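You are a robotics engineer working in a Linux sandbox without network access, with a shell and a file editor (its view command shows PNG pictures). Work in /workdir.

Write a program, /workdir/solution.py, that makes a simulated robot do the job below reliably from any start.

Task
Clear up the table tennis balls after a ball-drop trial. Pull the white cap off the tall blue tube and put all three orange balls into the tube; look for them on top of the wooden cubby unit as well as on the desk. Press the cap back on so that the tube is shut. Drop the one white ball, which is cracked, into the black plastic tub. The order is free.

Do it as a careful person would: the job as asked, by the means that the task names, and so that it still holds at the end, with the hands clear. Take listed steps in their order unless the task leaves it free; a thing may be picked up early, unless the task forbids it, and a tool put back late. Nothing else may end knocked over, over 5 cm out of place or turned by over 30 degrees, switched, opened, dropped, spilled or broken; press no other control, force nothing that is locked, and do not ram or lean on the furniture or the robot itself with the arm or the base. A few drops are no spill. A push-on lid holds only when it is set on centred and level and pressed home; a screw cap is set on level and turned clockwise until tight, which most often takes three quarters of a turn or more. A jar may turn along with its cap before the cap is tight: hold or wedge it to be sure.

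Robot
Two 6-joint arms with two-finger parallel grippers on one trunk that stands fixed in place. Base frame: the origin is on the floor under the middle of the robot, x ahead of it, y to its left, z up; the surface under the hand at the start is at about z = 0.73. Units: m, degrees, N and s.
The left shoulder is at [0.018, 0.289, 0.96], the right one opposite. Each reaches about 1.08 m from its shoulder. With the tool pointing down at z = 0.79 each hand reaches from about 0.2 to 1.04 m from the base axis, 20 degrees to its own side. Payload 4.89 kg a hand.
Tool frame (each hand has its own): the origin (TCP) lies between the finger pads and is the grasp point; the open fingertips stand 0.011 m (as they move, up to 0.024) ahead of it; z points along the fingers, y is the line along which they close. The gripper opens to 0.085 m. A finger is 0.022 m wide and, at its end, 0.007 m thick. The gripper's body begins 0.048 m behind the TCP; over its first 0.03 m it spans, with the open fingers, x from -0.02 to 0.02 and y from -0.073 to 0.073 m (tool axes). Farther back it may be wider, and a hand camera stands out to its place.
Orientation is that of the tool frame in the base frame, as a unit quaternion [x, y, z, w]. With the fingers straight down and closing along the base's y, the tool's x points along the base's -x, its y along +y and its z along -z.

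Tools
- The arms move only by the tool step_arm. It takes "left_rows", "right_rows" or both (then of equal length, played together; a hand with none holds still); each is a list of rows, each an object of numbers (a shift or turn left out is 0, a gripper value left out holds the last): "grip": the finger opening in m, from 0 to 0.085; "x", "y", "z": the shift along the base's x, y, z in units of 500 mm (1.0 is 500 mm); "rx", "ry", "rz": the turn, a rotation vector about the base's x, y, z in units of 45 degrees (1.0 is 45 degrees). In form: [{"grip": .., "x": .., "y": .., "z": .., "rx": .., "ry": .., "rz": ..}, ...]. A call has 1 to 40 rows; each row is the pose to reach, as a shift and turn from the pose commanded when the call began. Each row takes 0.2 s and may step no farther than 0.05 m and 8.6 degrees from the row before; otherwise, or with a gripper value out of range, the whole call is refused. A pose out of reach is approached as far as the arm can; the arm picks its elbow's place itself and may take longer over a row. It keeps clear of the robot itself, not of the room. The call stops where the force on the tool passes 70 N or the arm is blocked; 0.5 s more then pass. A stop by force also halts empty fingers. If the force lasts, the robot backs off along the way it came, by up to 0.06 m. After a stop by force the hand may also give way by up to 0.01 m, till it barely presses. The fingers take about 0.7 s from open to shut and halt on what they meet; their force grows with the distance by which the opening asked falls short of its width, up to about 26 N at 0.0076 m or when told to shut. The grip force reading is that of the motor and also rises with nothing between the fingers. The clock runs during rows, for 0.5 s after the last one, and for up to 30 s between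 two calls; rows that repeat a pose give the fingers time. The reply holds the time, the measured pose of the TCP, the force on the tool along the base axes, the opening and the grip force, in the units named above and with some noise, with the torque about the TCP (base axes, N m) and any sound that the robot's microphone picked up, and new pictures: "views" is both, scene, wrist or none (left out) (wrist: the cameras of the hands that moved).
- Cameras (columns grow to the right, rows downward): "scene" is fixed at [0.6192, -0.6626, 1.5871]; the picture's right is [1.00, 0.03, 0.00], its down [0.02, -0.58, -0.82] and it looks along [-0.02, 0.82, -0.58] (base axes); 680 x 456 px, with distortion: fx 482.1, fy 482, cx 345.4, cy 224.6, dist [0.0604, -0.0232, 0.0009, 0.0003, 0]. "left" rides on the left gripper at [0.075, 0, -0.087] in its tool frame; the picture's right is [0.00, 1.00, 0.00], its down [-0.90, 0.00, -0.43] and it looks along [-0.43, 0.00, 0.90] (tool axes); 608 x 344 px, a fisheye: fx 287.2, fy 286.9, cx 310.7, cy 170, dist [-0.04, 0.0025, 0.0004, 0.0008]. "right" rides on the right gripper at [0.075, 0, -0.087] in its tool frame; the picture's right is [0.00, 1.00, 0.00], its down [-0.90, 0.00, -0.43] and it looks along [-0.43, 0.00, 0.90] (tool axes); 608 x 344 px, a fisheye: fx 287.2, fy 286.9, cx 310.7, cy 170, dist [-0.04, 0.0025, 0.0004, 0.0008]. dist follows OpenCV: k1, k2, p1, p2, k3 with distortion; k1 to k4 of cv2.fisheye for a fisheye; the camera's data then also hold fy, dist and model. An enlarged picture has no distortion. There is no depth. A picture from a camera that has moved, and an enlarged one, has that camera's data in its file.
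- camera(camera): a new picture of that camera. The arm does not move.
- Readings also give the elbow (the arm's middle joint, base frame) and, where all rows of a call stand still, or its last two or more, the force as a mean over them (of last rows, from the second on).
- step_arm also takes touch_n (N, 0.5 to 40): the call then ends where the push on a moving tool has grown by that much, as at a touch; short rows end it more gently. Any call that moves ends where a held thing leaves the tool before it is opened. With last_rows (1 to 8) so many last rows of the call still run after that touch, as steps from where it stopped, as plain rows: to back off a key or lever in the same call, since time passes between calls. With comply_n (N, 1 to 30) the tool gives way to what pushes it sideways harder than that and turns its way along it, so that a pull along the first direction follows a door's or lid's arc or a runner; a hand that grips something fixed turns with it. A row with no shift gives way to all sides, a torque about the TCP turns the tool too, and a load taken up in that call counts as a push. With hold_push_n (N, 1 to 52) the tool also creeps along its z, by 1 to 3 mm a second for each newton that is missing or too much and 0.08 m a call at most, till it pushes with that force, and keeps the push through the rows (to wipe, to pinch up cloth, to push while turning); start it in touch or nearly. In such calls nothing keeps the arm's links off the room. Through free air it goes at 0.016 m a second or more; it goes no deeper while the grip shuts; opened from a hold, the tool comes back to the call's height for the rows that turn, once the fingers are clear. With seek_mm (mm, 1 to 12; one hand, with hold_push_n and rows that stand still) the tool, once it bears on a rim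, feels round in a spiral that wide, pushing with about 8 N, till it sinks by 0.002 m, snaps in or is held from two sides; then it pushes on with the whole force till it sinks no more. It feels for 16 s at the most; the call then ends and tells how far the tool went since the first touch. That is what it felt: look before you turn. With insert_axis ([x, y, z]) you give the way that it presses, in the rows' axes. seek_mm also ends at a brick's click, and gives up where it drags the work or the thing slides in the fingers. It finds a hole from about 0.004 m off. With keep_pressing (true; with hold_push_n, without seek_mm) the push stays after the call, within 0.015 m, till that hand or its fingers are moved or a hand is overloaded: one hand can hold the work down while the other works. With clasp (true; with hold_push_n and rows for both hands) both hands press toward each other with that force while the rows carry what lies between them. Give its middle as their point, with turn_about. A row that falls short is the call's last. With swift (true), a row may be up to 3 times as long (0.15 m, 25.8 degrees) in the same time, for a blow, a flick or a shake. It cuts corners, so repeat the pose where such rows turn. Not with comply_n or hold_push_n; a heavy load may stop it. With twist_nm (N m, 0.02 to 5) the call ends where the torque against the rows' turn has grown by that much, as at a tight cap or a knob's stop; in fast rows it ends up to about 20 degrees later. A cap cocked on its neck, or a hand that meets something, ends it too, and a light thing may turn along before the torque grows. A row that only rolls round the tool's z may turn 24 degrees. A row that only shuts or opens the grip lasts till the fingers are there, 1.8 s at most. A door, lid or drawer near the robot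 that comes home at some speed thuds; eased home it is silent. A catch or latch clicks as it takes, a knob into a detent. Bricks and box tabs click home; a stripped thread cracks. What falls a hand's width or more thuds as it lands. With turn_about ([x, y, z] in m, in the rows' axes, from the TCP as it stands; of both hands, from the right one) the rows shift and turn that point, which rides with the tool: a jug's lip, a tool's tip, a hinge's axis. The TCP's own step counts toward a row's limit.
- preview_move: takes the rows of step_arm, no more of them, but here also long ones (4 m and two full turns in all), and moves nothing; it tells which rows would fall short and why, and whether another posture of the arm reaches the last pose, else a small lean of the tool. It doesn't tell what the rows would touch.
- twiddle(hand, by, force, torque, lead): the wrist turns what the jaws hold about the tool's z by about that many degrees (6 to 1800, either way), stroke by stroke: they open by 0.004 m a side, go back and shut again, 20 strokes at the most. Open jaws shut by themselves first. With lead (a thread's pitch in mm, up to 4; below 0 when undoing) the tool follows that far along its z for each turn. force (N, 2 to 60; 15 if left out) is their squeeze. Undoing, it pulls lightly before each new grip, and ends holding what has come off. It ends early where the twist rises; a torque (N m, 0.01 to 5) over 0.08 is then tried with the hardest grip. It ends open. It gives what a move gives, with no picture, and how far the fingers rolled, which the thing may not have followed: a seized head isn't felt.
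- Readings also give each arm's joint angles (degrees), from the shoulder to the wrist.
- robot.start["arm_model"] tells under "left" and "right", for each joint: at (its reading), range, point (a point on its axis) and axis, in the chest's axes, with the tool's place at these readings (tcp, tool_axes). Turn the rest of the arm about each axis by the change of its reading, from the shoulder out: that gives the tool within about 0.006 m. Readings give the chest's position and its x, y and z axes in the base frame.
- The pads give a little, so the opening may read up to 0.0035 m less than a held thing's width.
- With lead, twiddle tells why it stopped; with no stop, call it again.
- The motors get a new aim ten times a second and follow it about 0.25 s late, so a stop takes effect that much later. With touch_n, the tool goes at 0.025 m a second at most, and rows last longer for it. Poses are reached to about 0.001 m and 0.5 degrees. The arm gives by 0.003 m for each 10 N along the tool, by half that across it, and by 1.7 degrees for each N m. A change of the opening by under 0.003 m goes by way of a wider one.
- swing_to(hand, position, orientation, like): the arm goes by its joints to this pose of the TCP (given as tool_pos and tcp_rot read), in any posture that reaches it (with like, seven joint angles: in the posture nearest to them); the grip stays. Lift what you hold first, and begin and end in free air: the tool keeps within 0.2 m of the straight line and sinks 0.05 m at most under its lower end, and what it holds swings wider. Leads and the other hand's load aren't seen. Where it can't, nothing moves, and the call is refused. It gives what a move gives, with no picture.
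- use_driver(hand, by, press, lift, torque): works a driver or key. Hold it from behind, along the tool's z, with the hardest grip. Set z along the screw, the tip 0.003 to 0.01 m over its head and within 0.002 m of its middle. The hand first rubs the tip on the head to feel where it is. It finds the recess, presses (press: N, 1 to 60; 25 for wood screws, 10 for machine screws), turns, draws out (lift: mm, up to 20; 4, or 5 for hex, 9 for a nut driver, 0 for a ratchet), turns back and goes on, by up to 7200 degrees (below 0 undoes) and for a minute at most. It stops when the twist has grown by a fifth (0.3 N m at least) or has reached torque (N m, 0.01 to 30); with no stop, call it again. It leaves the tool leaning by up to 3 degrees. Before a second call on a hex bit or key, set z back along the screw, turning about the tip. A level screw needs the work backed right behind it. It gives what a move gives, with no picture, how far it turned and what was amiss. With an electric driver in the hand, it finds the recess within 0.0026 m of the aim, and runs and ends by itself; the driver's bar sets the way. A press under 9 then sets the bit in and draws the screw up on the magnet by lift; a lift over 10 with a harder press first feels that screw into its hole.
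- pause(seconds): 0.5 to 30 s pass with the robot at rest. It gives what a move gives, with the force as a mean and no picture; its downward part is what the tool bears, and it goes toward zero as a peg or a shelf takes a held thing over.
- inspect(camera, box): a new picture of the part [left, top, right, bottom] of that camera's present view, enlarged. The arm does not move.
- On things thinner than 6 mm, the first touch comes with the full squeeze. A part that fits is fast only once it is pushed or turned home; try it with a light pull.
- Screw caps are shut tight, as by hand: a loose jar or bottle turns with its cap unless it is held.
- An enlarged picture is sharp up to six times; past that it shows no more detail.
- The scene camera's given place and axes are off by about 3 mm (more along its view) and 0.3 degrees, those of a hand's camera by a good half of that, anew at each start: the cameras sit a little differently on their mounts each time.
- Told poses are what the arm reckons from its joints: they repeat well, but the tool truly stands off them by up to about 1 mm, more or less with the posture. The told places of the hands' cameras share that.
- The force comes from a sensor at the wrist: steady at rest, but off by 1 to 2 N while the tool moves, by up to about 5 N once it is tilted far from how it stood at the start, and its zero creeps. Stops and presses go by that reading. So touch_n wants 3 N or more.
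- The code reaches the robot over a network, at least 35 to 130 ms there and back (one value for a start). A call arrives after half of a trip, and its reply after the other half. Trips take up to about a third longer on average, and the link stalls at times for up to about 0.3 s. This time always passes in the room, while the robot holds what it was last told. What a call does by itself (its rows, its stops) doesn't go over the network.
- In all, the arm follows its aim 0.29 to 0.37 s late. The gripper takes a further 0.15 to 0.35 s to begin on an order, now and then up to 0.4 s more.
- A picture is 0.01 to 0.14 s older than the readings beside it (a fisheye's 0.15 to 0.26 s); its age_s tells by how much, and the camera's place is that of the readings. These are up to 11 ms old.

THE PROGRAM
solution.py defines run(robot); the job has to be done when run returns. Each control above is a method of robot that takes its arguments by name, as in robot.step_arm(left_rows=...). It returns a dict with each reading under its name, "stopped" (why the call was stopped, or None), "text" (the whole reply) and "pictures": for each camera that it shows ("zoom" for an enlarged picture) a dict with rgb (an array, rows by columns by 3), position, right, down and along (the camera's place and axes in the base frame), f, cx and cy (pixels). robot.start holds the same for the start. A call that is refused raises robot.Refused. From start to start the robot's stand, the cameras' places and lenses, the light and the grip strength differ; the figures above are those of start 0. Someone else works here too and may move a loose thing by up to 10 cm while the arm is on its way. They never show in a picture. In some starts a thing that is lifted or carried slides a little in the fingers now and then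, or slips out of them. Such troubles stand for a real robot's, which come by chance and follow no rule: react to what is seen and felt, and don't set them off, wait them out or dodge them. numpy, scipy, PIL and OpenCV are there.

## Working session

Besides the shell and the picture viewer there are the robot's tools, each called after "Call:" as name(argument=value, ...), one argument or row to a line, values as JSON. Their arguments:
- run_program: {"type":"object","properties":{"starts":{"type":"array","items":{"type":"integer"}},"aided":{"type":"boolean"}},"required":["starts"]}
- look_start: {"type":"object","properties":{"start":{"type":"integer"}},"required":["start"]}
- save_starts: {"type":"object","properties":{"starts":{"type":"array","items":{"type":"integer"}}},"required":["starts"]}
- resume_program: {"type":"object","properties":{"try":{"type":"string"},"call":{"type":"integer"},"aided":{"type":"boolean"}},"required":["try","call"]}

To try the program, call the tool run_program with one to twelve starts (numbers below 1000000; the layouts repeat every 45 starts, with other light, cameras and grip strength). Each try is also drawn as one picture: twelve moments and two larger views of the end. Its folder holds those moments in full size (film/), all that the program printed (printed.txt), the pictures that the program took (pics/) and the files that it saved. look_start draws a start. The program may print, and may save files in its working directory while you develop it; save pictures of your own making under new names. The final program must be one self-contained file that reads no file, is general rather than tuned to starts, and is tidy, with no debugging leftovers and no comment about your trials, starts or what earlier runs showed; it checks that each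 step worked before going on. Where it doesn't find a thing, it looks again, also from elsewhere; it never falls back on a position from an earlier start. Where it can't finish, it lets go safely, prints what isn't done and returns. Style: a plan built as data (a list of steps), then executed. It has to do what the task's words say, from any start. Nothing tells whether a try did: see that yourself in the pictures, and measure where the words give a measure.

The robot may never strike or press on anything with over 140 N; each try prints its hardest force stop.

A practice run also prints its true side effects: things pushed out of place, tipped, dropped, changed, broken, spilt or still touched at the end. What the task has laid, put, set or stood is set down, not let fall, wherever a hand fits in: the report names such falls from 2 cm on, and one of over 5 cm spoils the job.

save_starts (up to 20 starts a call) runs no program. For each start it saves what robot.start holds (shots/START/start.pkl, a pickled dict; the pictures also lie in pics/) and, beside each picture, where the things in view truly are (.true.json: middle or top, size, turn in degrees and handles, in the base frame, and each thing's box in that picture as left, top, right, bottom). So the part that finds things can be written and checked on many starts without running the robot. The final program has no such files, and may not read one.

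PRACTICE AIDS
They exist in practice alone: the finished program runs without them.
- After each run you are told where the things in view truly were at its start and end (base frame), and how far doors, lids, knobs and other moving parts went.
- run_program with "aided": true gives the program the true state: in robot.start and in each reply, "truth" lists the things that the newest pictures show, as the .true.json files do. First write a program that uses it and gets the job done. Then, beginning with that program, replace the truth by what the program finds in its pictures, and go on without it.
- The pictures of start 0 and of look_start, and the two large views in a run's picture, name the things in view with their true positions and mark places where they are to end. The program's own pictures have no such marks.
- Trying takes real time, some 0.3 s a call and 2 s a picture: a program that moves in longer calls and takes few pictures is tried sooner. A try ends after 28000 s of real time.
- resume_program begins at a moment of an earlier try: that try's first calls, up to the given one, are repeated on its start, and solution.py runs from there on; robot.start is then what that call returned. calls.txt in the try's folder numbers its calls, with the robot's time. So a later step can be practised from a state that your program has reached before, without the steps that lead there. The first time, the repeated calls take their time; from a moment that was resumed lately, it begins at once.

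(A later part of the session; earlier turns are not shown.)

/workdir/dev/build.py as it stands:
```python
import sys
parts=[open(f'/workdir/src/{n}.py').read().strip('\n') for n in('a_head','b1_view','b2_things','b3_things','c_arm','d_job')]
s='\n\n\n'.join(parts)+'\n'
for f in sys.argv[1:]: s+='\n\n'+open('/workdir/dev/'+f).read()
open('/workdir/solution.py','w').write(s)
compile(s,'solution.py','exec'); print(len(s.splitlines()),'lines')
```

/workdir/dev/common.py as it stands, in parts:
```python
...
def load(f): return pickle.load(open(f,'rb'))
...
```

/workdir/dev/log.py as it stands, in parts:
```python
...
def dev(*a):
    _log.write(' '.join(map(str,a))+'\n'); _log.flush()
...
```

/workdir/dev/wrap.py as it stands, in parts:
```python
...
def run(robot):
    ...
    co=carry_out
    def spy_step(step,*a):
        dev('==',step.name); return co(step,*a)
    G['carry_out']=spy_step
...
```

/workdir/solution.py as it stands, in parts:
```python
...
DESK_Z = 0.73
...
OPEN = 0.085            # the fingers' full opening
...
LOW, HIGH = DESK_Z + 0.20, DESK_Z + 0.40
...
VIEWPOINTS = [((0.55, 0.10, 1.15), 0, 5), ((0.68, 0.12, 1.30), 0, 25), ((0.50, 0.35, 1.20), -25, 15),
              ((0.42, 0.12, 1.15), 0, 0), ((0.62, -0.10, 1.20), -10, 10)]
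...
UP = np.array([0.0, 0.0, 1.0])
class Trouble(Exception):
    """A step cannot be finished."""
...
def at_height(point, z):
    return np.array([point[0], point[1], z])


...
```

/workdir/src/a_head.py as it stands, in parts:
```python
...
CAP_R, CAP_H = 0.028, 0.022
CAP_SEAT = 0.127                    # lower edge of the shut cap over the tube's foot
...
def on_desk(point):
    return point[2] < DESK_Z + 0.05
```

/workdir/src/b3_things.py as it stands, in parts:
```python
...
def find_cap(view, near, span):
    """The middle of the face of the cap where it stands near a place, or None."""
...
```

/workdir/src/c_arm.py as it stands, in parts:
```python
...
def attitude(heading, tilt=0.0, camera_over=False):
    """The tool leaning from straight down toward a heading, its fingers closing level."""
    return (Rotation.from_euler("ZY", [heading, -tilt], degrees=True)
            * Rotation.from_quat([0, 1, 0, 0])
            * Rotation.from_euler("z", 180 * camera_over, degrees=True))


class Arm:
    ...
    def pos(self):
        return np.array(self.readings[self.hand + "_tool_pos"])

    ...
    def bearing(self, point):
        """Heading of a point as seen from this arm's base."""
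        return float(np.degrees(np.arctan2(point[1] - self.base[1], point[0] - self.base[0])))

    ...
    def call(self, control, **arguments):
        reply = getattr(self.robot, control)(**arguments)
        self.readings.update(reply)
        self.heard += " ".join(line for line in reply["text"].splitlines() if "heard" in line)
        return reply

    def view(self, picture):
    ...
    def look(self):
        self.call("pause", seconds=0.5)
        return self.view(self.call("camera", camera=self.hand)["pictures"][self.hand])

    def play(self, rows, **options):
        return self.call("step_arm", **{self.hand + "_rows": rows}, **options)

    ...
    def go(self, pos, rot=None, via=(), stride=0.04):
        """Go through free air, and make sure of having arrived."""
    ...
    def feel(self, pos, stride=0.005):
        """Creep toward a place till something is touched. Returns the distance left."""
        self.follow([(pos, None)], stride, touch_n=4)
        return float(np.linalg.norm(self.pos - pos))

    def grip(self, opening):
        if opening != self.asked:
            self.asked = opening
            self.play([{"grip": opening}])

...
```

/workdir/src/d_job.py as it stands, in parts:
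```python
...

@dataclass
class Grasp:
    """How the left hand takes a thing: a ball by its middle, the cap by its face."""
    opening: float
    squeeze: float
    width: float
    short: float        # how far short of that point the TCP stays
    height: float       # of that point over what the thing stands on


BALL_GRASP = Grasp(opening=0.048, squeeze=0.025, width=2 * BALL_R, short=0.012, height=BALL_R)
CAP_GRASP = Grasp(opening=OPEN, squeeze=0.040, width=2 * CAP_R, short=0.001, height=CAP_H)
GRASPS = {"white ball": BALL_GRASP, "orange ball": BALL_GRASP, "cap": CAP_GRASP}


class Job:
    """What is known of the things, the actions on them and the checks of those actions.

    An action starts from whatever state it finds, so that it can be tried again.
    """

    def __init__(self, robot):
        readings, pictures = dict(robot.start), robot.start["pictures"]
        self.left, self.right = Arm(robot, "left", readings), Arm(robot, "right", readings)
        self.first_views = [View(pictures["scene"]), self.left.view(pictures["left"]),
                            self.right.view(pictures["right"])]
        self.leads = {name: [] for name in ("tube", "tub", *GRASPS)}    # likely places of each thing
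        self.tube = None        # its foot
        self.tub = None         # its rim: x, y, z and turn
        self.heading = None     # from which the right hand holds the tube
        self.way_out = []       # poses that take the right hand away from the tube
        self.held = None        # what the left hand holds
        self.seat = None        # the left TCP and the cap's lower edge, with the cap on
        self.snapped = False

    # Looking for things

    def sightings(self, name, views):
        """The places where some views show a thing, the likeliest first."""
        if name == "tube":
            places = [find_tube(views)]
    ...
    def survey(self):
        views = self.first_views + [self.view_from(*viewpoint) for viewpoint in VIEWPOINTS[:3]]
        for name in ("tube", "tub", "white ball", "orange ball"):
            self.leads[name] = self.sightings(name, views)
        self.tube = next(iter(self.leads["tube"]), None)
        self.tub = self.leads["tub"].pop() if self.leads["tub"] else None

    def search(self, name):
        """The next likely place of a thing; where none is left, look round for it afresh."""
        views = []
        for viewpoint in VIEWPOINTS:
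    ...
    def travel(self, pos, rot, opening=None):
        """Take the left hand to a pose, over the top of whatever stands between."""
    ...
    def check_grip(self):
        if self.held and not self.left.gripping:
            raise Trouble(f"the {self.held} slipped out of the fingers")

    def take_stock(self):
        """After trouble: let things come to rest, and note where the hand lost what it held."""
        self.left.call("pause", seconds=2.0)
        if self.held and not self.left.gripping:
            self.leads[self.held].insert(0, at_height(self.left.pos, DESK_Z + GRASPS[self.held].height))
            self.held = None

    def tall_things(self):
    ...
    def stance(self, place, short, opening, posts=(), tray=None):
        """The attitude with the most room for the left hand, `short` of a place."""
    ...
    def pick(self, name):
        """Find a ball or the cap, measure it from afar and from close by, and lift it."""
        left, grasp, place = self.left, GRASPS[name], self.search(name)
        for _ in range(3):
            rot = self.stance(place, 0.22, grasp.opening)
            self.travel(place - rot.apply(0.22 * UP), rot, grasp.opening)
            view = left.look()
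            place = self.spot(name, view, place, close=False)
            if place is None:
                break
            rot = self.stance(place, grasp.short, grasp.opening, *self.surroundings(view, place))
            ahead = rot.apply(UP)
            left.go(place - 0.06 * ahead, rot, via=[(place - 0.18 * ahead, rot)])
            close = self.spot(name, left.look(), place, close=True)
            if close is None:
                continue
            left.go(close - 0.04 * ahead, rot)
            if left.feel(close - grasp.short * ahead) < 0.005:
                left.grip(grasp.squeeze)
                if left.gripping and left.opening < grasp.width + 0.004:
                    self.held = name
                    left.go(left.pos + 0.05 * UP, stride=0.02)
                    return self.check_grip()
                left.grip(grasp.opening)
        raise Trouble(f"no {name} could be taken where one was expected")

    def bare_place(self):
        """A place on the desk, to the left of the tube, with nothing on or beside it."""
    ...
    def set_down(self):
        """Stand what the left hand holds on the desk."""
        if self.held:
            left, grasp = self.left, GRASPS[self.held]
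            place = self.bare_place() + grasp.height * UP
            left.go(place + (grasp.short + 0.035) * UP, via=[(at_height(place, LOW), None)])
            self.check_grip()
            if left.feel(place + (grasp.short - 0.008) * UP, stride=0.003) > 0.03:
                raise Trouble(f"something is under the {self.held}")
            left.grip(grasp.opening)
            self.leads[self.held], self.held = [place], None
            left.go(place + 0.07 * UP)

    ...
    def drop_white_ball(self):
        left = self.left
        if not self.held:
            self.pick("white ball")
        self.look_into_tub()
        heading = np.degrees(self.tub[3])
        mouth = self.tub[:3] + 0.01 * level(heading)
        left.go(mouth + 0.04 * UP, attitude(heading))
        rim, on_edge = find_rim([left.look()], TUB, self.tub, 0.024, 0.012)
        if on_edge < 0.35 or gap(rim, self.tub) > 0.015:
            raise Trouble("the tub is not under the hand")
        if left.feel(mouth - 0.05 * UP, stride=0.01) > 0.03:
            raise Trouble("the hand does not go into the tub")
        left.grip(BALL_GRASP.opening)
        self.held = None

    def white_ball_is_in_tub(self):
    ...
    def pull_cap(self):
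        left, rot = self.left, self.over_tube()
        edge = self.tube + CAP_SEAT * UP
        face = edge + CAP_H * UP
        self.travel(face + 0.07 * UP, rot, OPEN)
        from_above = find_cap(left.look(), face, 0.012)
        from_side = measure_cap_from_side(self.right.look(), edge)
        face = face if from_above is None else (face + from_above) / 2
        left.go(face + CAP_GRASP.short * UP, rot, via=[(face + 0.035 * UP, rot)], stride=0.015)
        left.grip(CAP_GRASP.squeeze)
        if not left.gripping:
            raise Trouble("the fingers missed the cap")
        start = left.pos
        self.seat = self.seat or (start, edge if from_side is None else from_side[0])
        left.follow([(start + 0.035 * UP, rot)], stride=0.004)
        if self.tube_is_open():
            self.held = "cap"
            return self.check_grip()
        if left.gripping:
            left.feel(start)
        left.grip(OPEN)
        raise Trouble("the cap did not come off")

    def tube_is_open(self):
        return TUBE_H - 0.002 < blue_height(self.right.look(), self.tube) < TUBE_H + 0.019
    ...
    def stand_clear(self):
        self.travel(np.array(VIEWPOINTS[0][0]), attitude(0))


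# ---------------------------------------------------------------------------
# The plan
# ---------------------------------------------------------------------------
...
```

View /workdir/dev/v014.png

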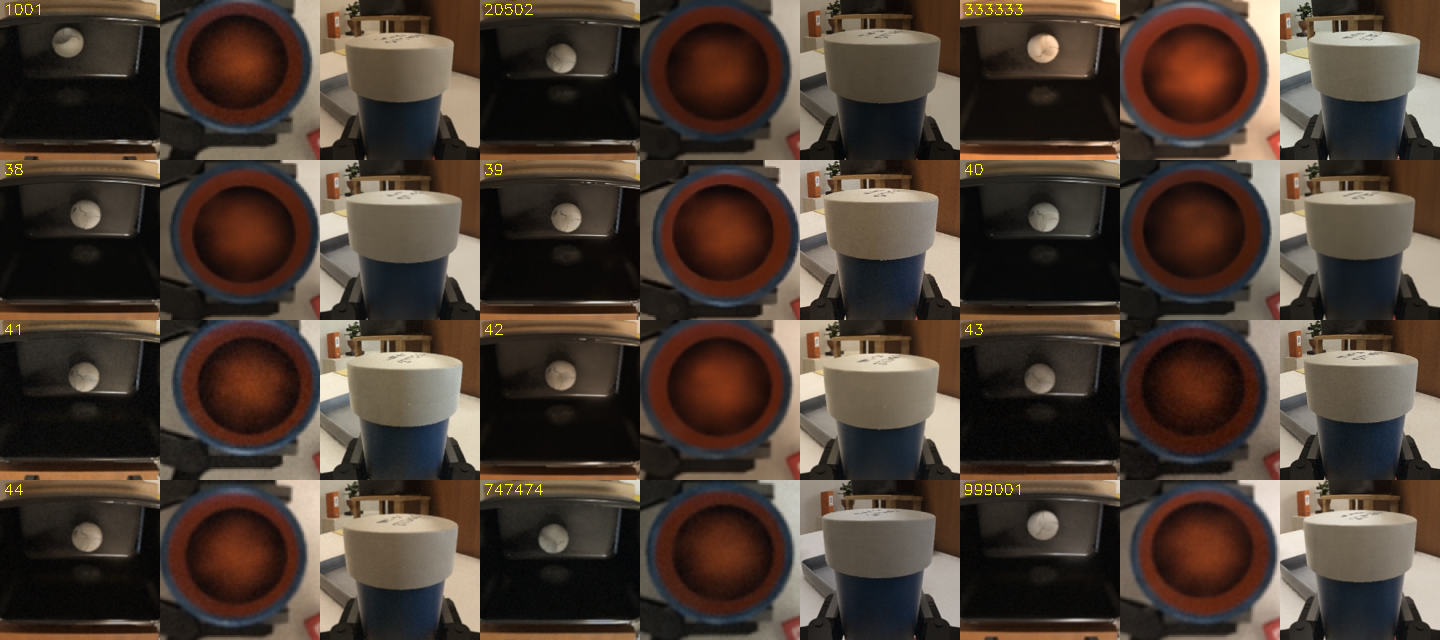

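View /workdir/dev/m1.png

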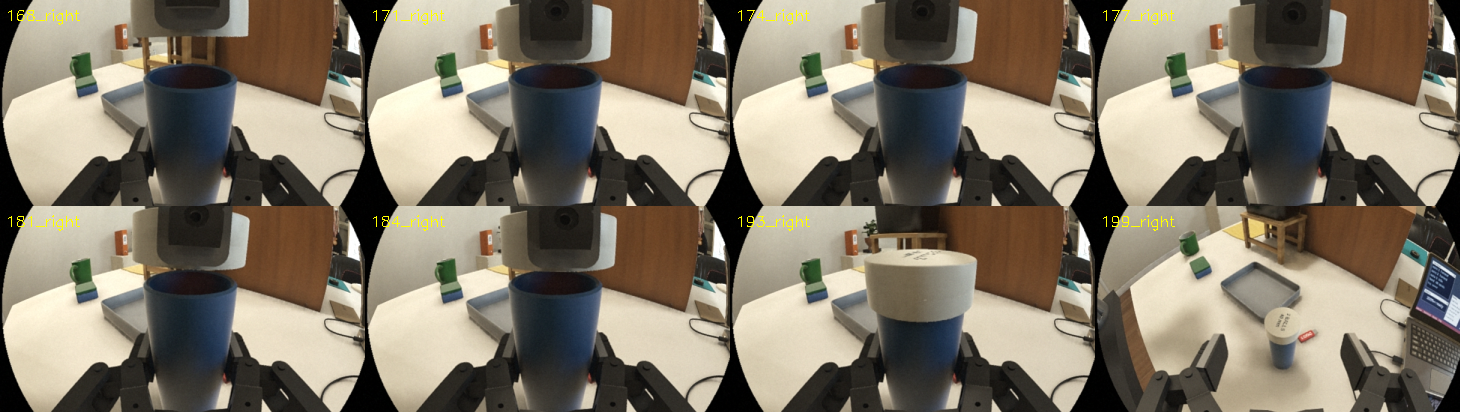

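```bash
cd /workdir; cp solution.py dev/solution_014.py; cp -r src dev/src_014; python3 - <<'EOF'
import re
p='/workdir/src/d_job.py'; s=open(p).read()
def rep(a,b,n=1):
    global s
    assert s.count(a)==n,(a,s.count(a)); s=s.replace(a,b)
rep('''        self.held = None        # what the left hand holds
''','''        self.held = None        # what the left hand holds
        self.if_lost = []       # where to look first if that slips out
''')
rep('''        """After trouble: let things come to rest, and note where the hand lost what it held."""
        self.left.call("pause", seconds=2.0)
        if self.held and not self.left.gripping:
            self.leads[self.held].insert(0, at_height(self.left.pos, DESK_Z + GRASPS[self.held].height))
            self.held = None
''','''        """After trouble: let things come to rest, and note it if the hand has lost what it held."""
        self.left.call("pause", seconds=2.0)
        if self.held and not self.left.gripping:
            self.leads[self.held] = self.if_lost + self.leads[self.held]
            self.held = None

    def let_go(self):
        self.left.grip(GRASPS[self.held].opening)
        self.held, self.if_lost = None, []
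''')
rep('''                if left.gripping and left.opening < grasp.width + 0.004:
                    self.held = name
''','''                if abs(left.opening - grasp.width) < 0.0045:
                    self.held, self.if_lost = name, [close]
''')
rep('''            place = self.bare_place() + grasp.height * UP
''','''            place = self.bare_place() + grasp.height * UP
            self.if_lost = [place]
''')
rep('''            left.grip(grasp.opening)
            self.leads[self.held], self.held = [place], None
''','''            self.leads[self.held] = [place]
            self.let_go()
''')
rep('''        left.grip(BALL_GRASP.opening)
        self.held = None
''','''        self.let_go()
''',2)
rep('''        left.grip(OPEN)
        self.held = None
        left.go(at_height(home, LOW + 0.04))
''','''        self.let_go()
        left.go(at_height(home, LOW + 0.04))
''')
rep('''            self.held = "cap"
            return self.check_grip()
''','''            self.held, self.if_lost = "cap", []
            return self.check_grip()
''')
rep('''        self.tub = self.leads["tub"].pop() if self.leads["tub"] else None
''','''        self.tub = self.leads["tub"].pop() if self.leads["tub"] else None

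    def tube_and_tub_are_found(self):
        return self.tube is not None and self.tub is not None
''')
rep('''        self.travel(np.array(VIEWPOINTS[0][0]), attitude(0))
''','''        self.travel(np.array(VIEWPOINTS[0][0]), attitude(0))

    def left_hand_is_clear(self):
        return not self.held and self.left.pos[2] > HIGH
''')
i=s.index('@dataclass\nclass Step:')
s=s[:i]+'''@dataclass
class Step:
    name: str
    action: Callable
    check: Callable         # whether the step's aim is reached
    needs: str = None       # a step that has to be done before
    tries: int = 4


PLAN = [
    Step("look over the desk and the cubby unit", Job.survey, Job.tube_and_tub_are_found, tries=2),
    Step("drop the white ball into the tub", Job.drop_white_ball, Job.white_ball_is_in_tub, tries=6),
    Step("hold the tube", Job.hold_tube, Job.tube_is_held),
    Step("pull the cap off", Job.pull_cap, Job.tube_is_open, needs="hold the tube"),
    Step("stand the cap on the desk", Job.set_down, Job.hand_is_free, needs="pull the cap off"),
    *[Step(f"put the {which} orange ball into the tube", Job.put_ball_in_tube,
           partial(Job.tube_holds, count=count), needs="stand the cap on the desk", tries=6)
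      for count, which in enumerate(("first", "second", "third"), 1)],
    Step("press the cap back on", Job.press_cap_on, Job.tube_is_shut, needs="pull the cap off", tries=6),
    Step("take the left hand away", Job.stand_clear, Job.left_hand_is_clear, tries=2),
    Step("let go of the tube", Job.release_tube, Job.tube_stands_free, tries=2),
]
SET_DOWN = Step("set down what the hand still holds", Job.set_down, Job.hand_is_free, tries=3)


def attempt(job, part, purpose):
    """Run an action or a check. Returns its result, or None after trouble."""
    try:
        return part(job)
    except Trouble as trouble:
        print(f"Trying to {purpose}: {trouble}")
        job.take_stock()
        return None


def carry_out(job, step):
    """Try a step till its check holds. Returns whether it is done."""
    for _ in range(step.tries):
        attempt(job, step.action, step.name)
        if attempt(job, step.check, step.name):
            return True
    return False


def run(robot):
    job, done = Job(robot), []
    for step in PLAN:
        if step.needs in (None, *done) and carry_out(job, step):
            done.append(step.name)
        elif job.held:
            carry_out(job, SET_DOWN)
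    undone = [step.name for step in PLAN if step.name not in done]
    print("Not done: " + "; ".join(undone) if undone else "The job is done.")
'''
open(p,'w').write(s)
p='/workdir/src/c_arm.py'; s=open(p).read()
rep('''        reply = getattr(self.robot, control)(**arguments)
''','''        try:
            reply = getattr(self.robot, control)(**arguments)
        except self.robot.Refused as refusal:
            raise Trouble(f"{control} was refused: {refusal}") from refusal
''')
open(p,'w').write(s)
p='/workdir/dev/wrap.py'; s=open(p).read()
rep('''    def spy_step(step,*a):
        dev('==',step.name); return co(step,*a)''','''    def spy_step(job,step):
        dev('==',step.name); G.get('before_step',lambda *a:0)(job,step); return co(job,step)''')
open(p,'w').write(s)
EOF
python3 - <<'EOF'
import pickle,glob
m={}
for i in range(45):
    d=pickle.load(open(f'/workdir/shots/{i}/start.pkl','rb')); p=d['pictures']['scene']
    m[(round(p['f'],1),round(p['cx'],1),round(p['cy'],1))]=i
print(len(m)); open('/workdir/dev/startmap.py','w').write('_STARTS=%r\n'%m)
import json
for i in range(45):
    t=json.load(open(glob.glob(f'/workdir/shots/{i}/pics/*scene.true.json')[0]))
    t=t if isinstance(t,list) else t.get('things',t)
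    print(i,[x['centre'][:2] for x in t if x['name']=='ball tube'],end='; ')
EOF
cat dev/common.py | head -40
```

```text
31
0 [[0.55, -0.12]]; 1 [[0.5, -0.07]]; 2 [[0.5, -0.12]]; 3 [[0.55, -0.12]]; 4 [[0.5, -0.07]]; 5 [[0.5, -0.12]]; 6 [[0.55, -0.12]]; 7 [[0.5, -0.07]]; 8 [[0.5, -0.12]]; 9 [[0.55, -0.12]]; 10 [[0.5, -0.07]]; 11 [[0.5, -0.12]]; 12 [[0.55, -0.12]]; 13 [[0.5, -0.07]]; 14 [[0.5, -0.12]]; 15 [[0.55, -0.12]]; 16 [[0.5, -0.07]]; 17 [[0.5, -0.12]]; 18 [[0.55, -0.12]]; 19 [[0.5, -0.07]]; 20 [[0.5, -0.12]]; 21 [[0.55, -0.12]]; 22 [[0.5, -0.07]]; 23 [[0.5, -0.12]]; 24 [[0.5, -0.07]]; 25 [[0.5, -0.12]]; 26 [[0.5, -0.07]]; 27 [[0.5, -0.12]]; 28 [[0.5, -0.07]]; 29 [[0.5, -0.12]]; 30 [[0.5, -0.12]]; 31 [[0.5, -0.12]]; 32 [[0.5, -0.12]]; 33 [[0.5, -0.12]]; 34 [[0.5, -0.12]]; 35 [[0.5, -0.12]]; 36 [[0.5, -0.12]]; 37 [[0.5, -0.12]]; 38 [[0.5, -0.12]]; 39 [[0.5, -0.12]]; 40 [[0.5, -0.12]]; 41 [[0.5, -0.12]]; 42 [[0.5, -0.12]]; 43 [[0.5, -0.12]]; 44 [[0.5, -0.12]]; import pickle,glob,sys,os,time
for _f in sorted(glob.glob('/workdir/src/[abc]*.py')): exec(compile(open(_f).read(),_f,'exec'))
np.set_printoptions(precision=2,suppress=True,linewidth=200)
def load(f): return pickle.load(open(f,'rb'))
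def mkview(d,cam,err=CAMERA_MOUNT):
    hand=None if cam=='scene' else (np.array(d[cam+'_tool_pos']),Rotation.from_quat(d[cam+'_tcp_rot']),d[cam+'_opening'])
    return View(d['pictures'][cam],hand,err)
def tru(d,name): return [np.array(t['centre']) for t in d['truth'] if t['name']==name]
def draw(v,outlines,mask=False,Z=1):
    im=v.rgb[:,:,::-1].astype(np.uint8).copy()
    if mask: im[v.clear==0]=im[v.clear==0]//2+np.array([0,60,0],np.uint8)
    im=cv2.resize(im,None,fx=Z,fy=Z,interpolation=cv2.INTER_CUBIC)
    for o in outlines:
        p,n=v.trace(o)
        for a,b in zip(p,n):
            a=(a+.5)*Z-.5
            if np.abs(a).max()<5000: cv2.line(im,tuple(a.round().astype(int)),tuple((a+3*b).round().astype(int)),(0,255,0),1); cv2.circle(im,tuple(a.round().astype(int)),1,(255,0,255),-1)
    return im
def mont(ims,f='/workdir/dev/m1.png',cols=3):
    h=max(i.shape[0] for i in ims); w=max(i.shape[1] for i in ims)
    ims=[np.pad(i,((0,h-i.shape[0]),(0,w-i.shape[1]),(0,0))) for i in ims]
    while len(ims)%cols: ims.append(ims[0]*0)
    cv2.imwrite(f,np.vstack([np.hstack(ims[i:i+cols]) for i in range(0,len(ims),cols)]))
RUNS=sorted(glob.glob('/workdir/runs/00[56]_start*'))
def start_of(run): return int(run.split('start')[-1])
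RUNS9=sorted(glob.glob('/workdir/runs/009_start*'))
def rep(run,tag,i=0): return load(sorted(glob.glob(run+f'/rep_*_{tag}.pkl'))[i])
def vw(run,tag,i=0): return mkview(rep(run,tag,i),tag.split('_')[1])
MOUNT=pickle.load(open('/workdir/dev/mounts.pkl','rb'))
def vw(run,tag,i=0): c=tag.split('_')[1]; return mkview(rep(run,tag,i),c,MOUNT[run][c])
```

```bash
cd /workdir; python3 - <<'EOF'
import pickle,glob
m={}
for i in range(45):
    d=pickle.load(open(f'/workdir/shots/{i}/start.pkl','rb')); p=d['pictures']['scene']
    m[tuple(round(float(x),4) for x in p['position'])+(round(d['pictures']['left']['f'],1),)]=i
print(len(m)); open('/workdir/dev/startmap.py','w').write('_STARTS=%r\n'%m)
EOF
cat > dev/inj.py <<'EOF'
# dev: fault injection. SCEN maps a practice start to a list of faults.
_run2=run
def _tr(job,name):
    return [np.array(t['centre']) for t in job.left.robot.truth if t['name']==name]
def _put(job,place,name):
    left,g=job.left,GRASPS[name]; place=np.array(place,float)
    rot=job.stance(place,g.short,g.opening) if not on_desk(place) else attitude(left.bearing(place)+job.__dict__.get('put_turn',0))
    ahead=rot.apply(UP); p=place-g.short*ahead
    job.travel(p+0.05*UP,rot); left.feel(p-0.006*UP,stride=0.003); job.let_go(); left.go(p-0.07*ahead)
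def move_ball(name,which,delta,turn=0):
    def f(job):
        keep={k:list(v) for k,v in job.leads.items()}
        src=keep[name][which]; job.leads[name]=[src]; job.pick(name); job.put_turn=turn
        _put(job,job.if_lost[0]+np.array(delta),name); job.leads=keep
        job.travel(np.array((0.5,0.35,1.2)),attitude(-25,15))
    return f
def move_tube(delta):
    def f(job):
        left=job.left; rot=attitude(left.bearing(job.tube)); face=job.tube+(CAP_SEAT+CAP_H)*UP
        job.travel(face+0.07*UP,rot,OPEN); face=find_cap(left.look(),face,0.012)
        left.go(face-0.004*UP,rot,stride=0.015); left.grip(0.04); p=left.pos
        left.go(p+0.015*UP,stride=0.01); left.go(p+0.015*UP+delta,stride=0.02); left.feel(p+delta-0.003*UP,0.003); left.grip(OPEN)
        left.go(left.pos+0.1*UP); job.travel(np.array((0.5,0.35,1.2)),attitude(-25,15))
    return f
def move_tray(delta):
    def f(job):
        left=job.left; w=job.leads['white ball'][0]; c=np.array([w[0]-0.036,w[1]+0.067,0.762])
        p=c+[0,0.098,0.008]; rot=attitude(0)
        job.travel(p+0.06*UP,rot,0.03); left.go(p,stride=0.01); left.grip(0.0); left.go(p+delta,stride=0.004); left.grip(0.03); left.go(left.pos+0.1*UP)
        job.travel(np.array((0.5,0.35,1.2)),attitude(-25,15))
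    return f
def forget(*names):
    def f(job):
        for n in names:
            job.leads[n]=[]
            if n=='tub': job.tub=None
    return f
def wrong(name,delta):
    def f(job):
        if name=='tub': job.tub=job.tub+np.r_[delta,0]
        else: job.leads[name][0]=job.leads[name][0]+delta
    return f
def slip(stage,height):
    """the next go() called from `stage` while holding loses the thing `height` along its way"""
    def f(job):
        left=job.left; go=left.go
        def g(pos,rot=None,via=(),stride=0.04):
            st=[x.function for x in _in.stack(0)[1:4]]
            if job.held and stage in st[:2]:
                del left.go
                first=np.array(via[0][0] if via else pos); d=first-left.pos
                go(left.pos+d/max(np.linalg.norm(d),1e-6)*min(height,np.linalg.norm(d)),stride=stride); dev('!! SLIP',job.held,left.pos)
                left.play([{'grip':min(OPEN,left.opening+0.012)}]); left.play([{}]*4)
                go(pos,rot,via,stride); left.play([{'grip':left.asked}]); return
            go(pos,rot,via,stride)
        left.go=g
    return f
def far_error(delta):
    def f(job):
        spot=job.spot
        def g(name,view,place,close):
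            del job.spot; return spot(name,view,place,close)+delta
        job.spot=g
    return f
def cap_error(delta):
    def f(job):
        cc=job.centre_cap
        def g():
            del job.centre_cap; home=cc(); job.left.go(job.left.pos+delta); return home+delta
        job.centre_cap=g
    return f
A=np.array
exec(_SCEN_SRC)
def run(robot):
    p=robot.start['pictures']
    n=_STARTS[tuple(round(float(x),4) for x in p['scene']['position'])+(round(p['left']['f'],1),)]
    todo=list(SCEN.get(n,[]))
    def before(job,step):
        for item in list(todo):
            if item[0] in step.name:
                todo.remove(item); dev('!! inject at',item[0]); item[1](job); dev('!! injected')
    globals()['before_step']=before
    _run2(robot)
EOF
cat > dev/scen.txt <<'EOF'
SCEN={
0:[('white',slip('pick',0.02)),('first',slip('pick',0.03)),('third',slip('pick',0.02)),('press',slip('pick',0.02))],
1:[('white',move_ball('white ball',0,A([-0.02,-0.10,-0.003]))),('press',forget('cap'))],
2:[('hold the tube',move_tube(A([-0.10,0,0])))],
3:[('hold the tube',move_tube(A([0.0,-0.10,0]))),('press',cap_error(A([0.003,-0.003,0])))],
4:[('hold the tube',move_tube(A([-0.05,0.085,0]))),('press',cap_error(A([0.003,0.003,0])))],
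5:[('hold the tube',move_ball('orange ball',2,A([0.07,0.07,0]))),('first',far_error(A([0.03,0.05,0])))],
6:[('hold the tube',move_ball('orange ball',2,A([0.10,0.0,0]))),('white',wrong('tub',A([0.0,0.1,0])))],
7:[('hold the tube',move_ball('orange ball',2,A([0.0,-0.10,0]))),('white',forget('tub','white ball'))],
8:[('hold the tube',move_ball('orange ball',0,A([-0.10,0.0,-0.003]))),('press',move_ball('cap',0,A([-0.03,0.095,0])))],
9:[('white',move_tray(A([-0.07,0.07,0])))],
10:[('first',slip('put_ball_in_tube',0.06)),('stand the cap',slip('set_down',0.0))],
11:[('hold the tube',move_ball('orange ball',0,A([0.0,0.057,0]),turn=0)),('press',slip('centre_cap',0.05))],
}
EOF
cat > dev/mkinj.sh <<'EOF'
cd /workdir; python3 -c "
open('dev/scen.py','w').write('_SCEN_SRC=%r\n'%open('dev/scen.txt').read())"; python3 dev/build.py log.py wrap.py startmap.py scen.py inj.py
EOF
sh dev/mkinj.sh
```

```text
45
1513 lines
```

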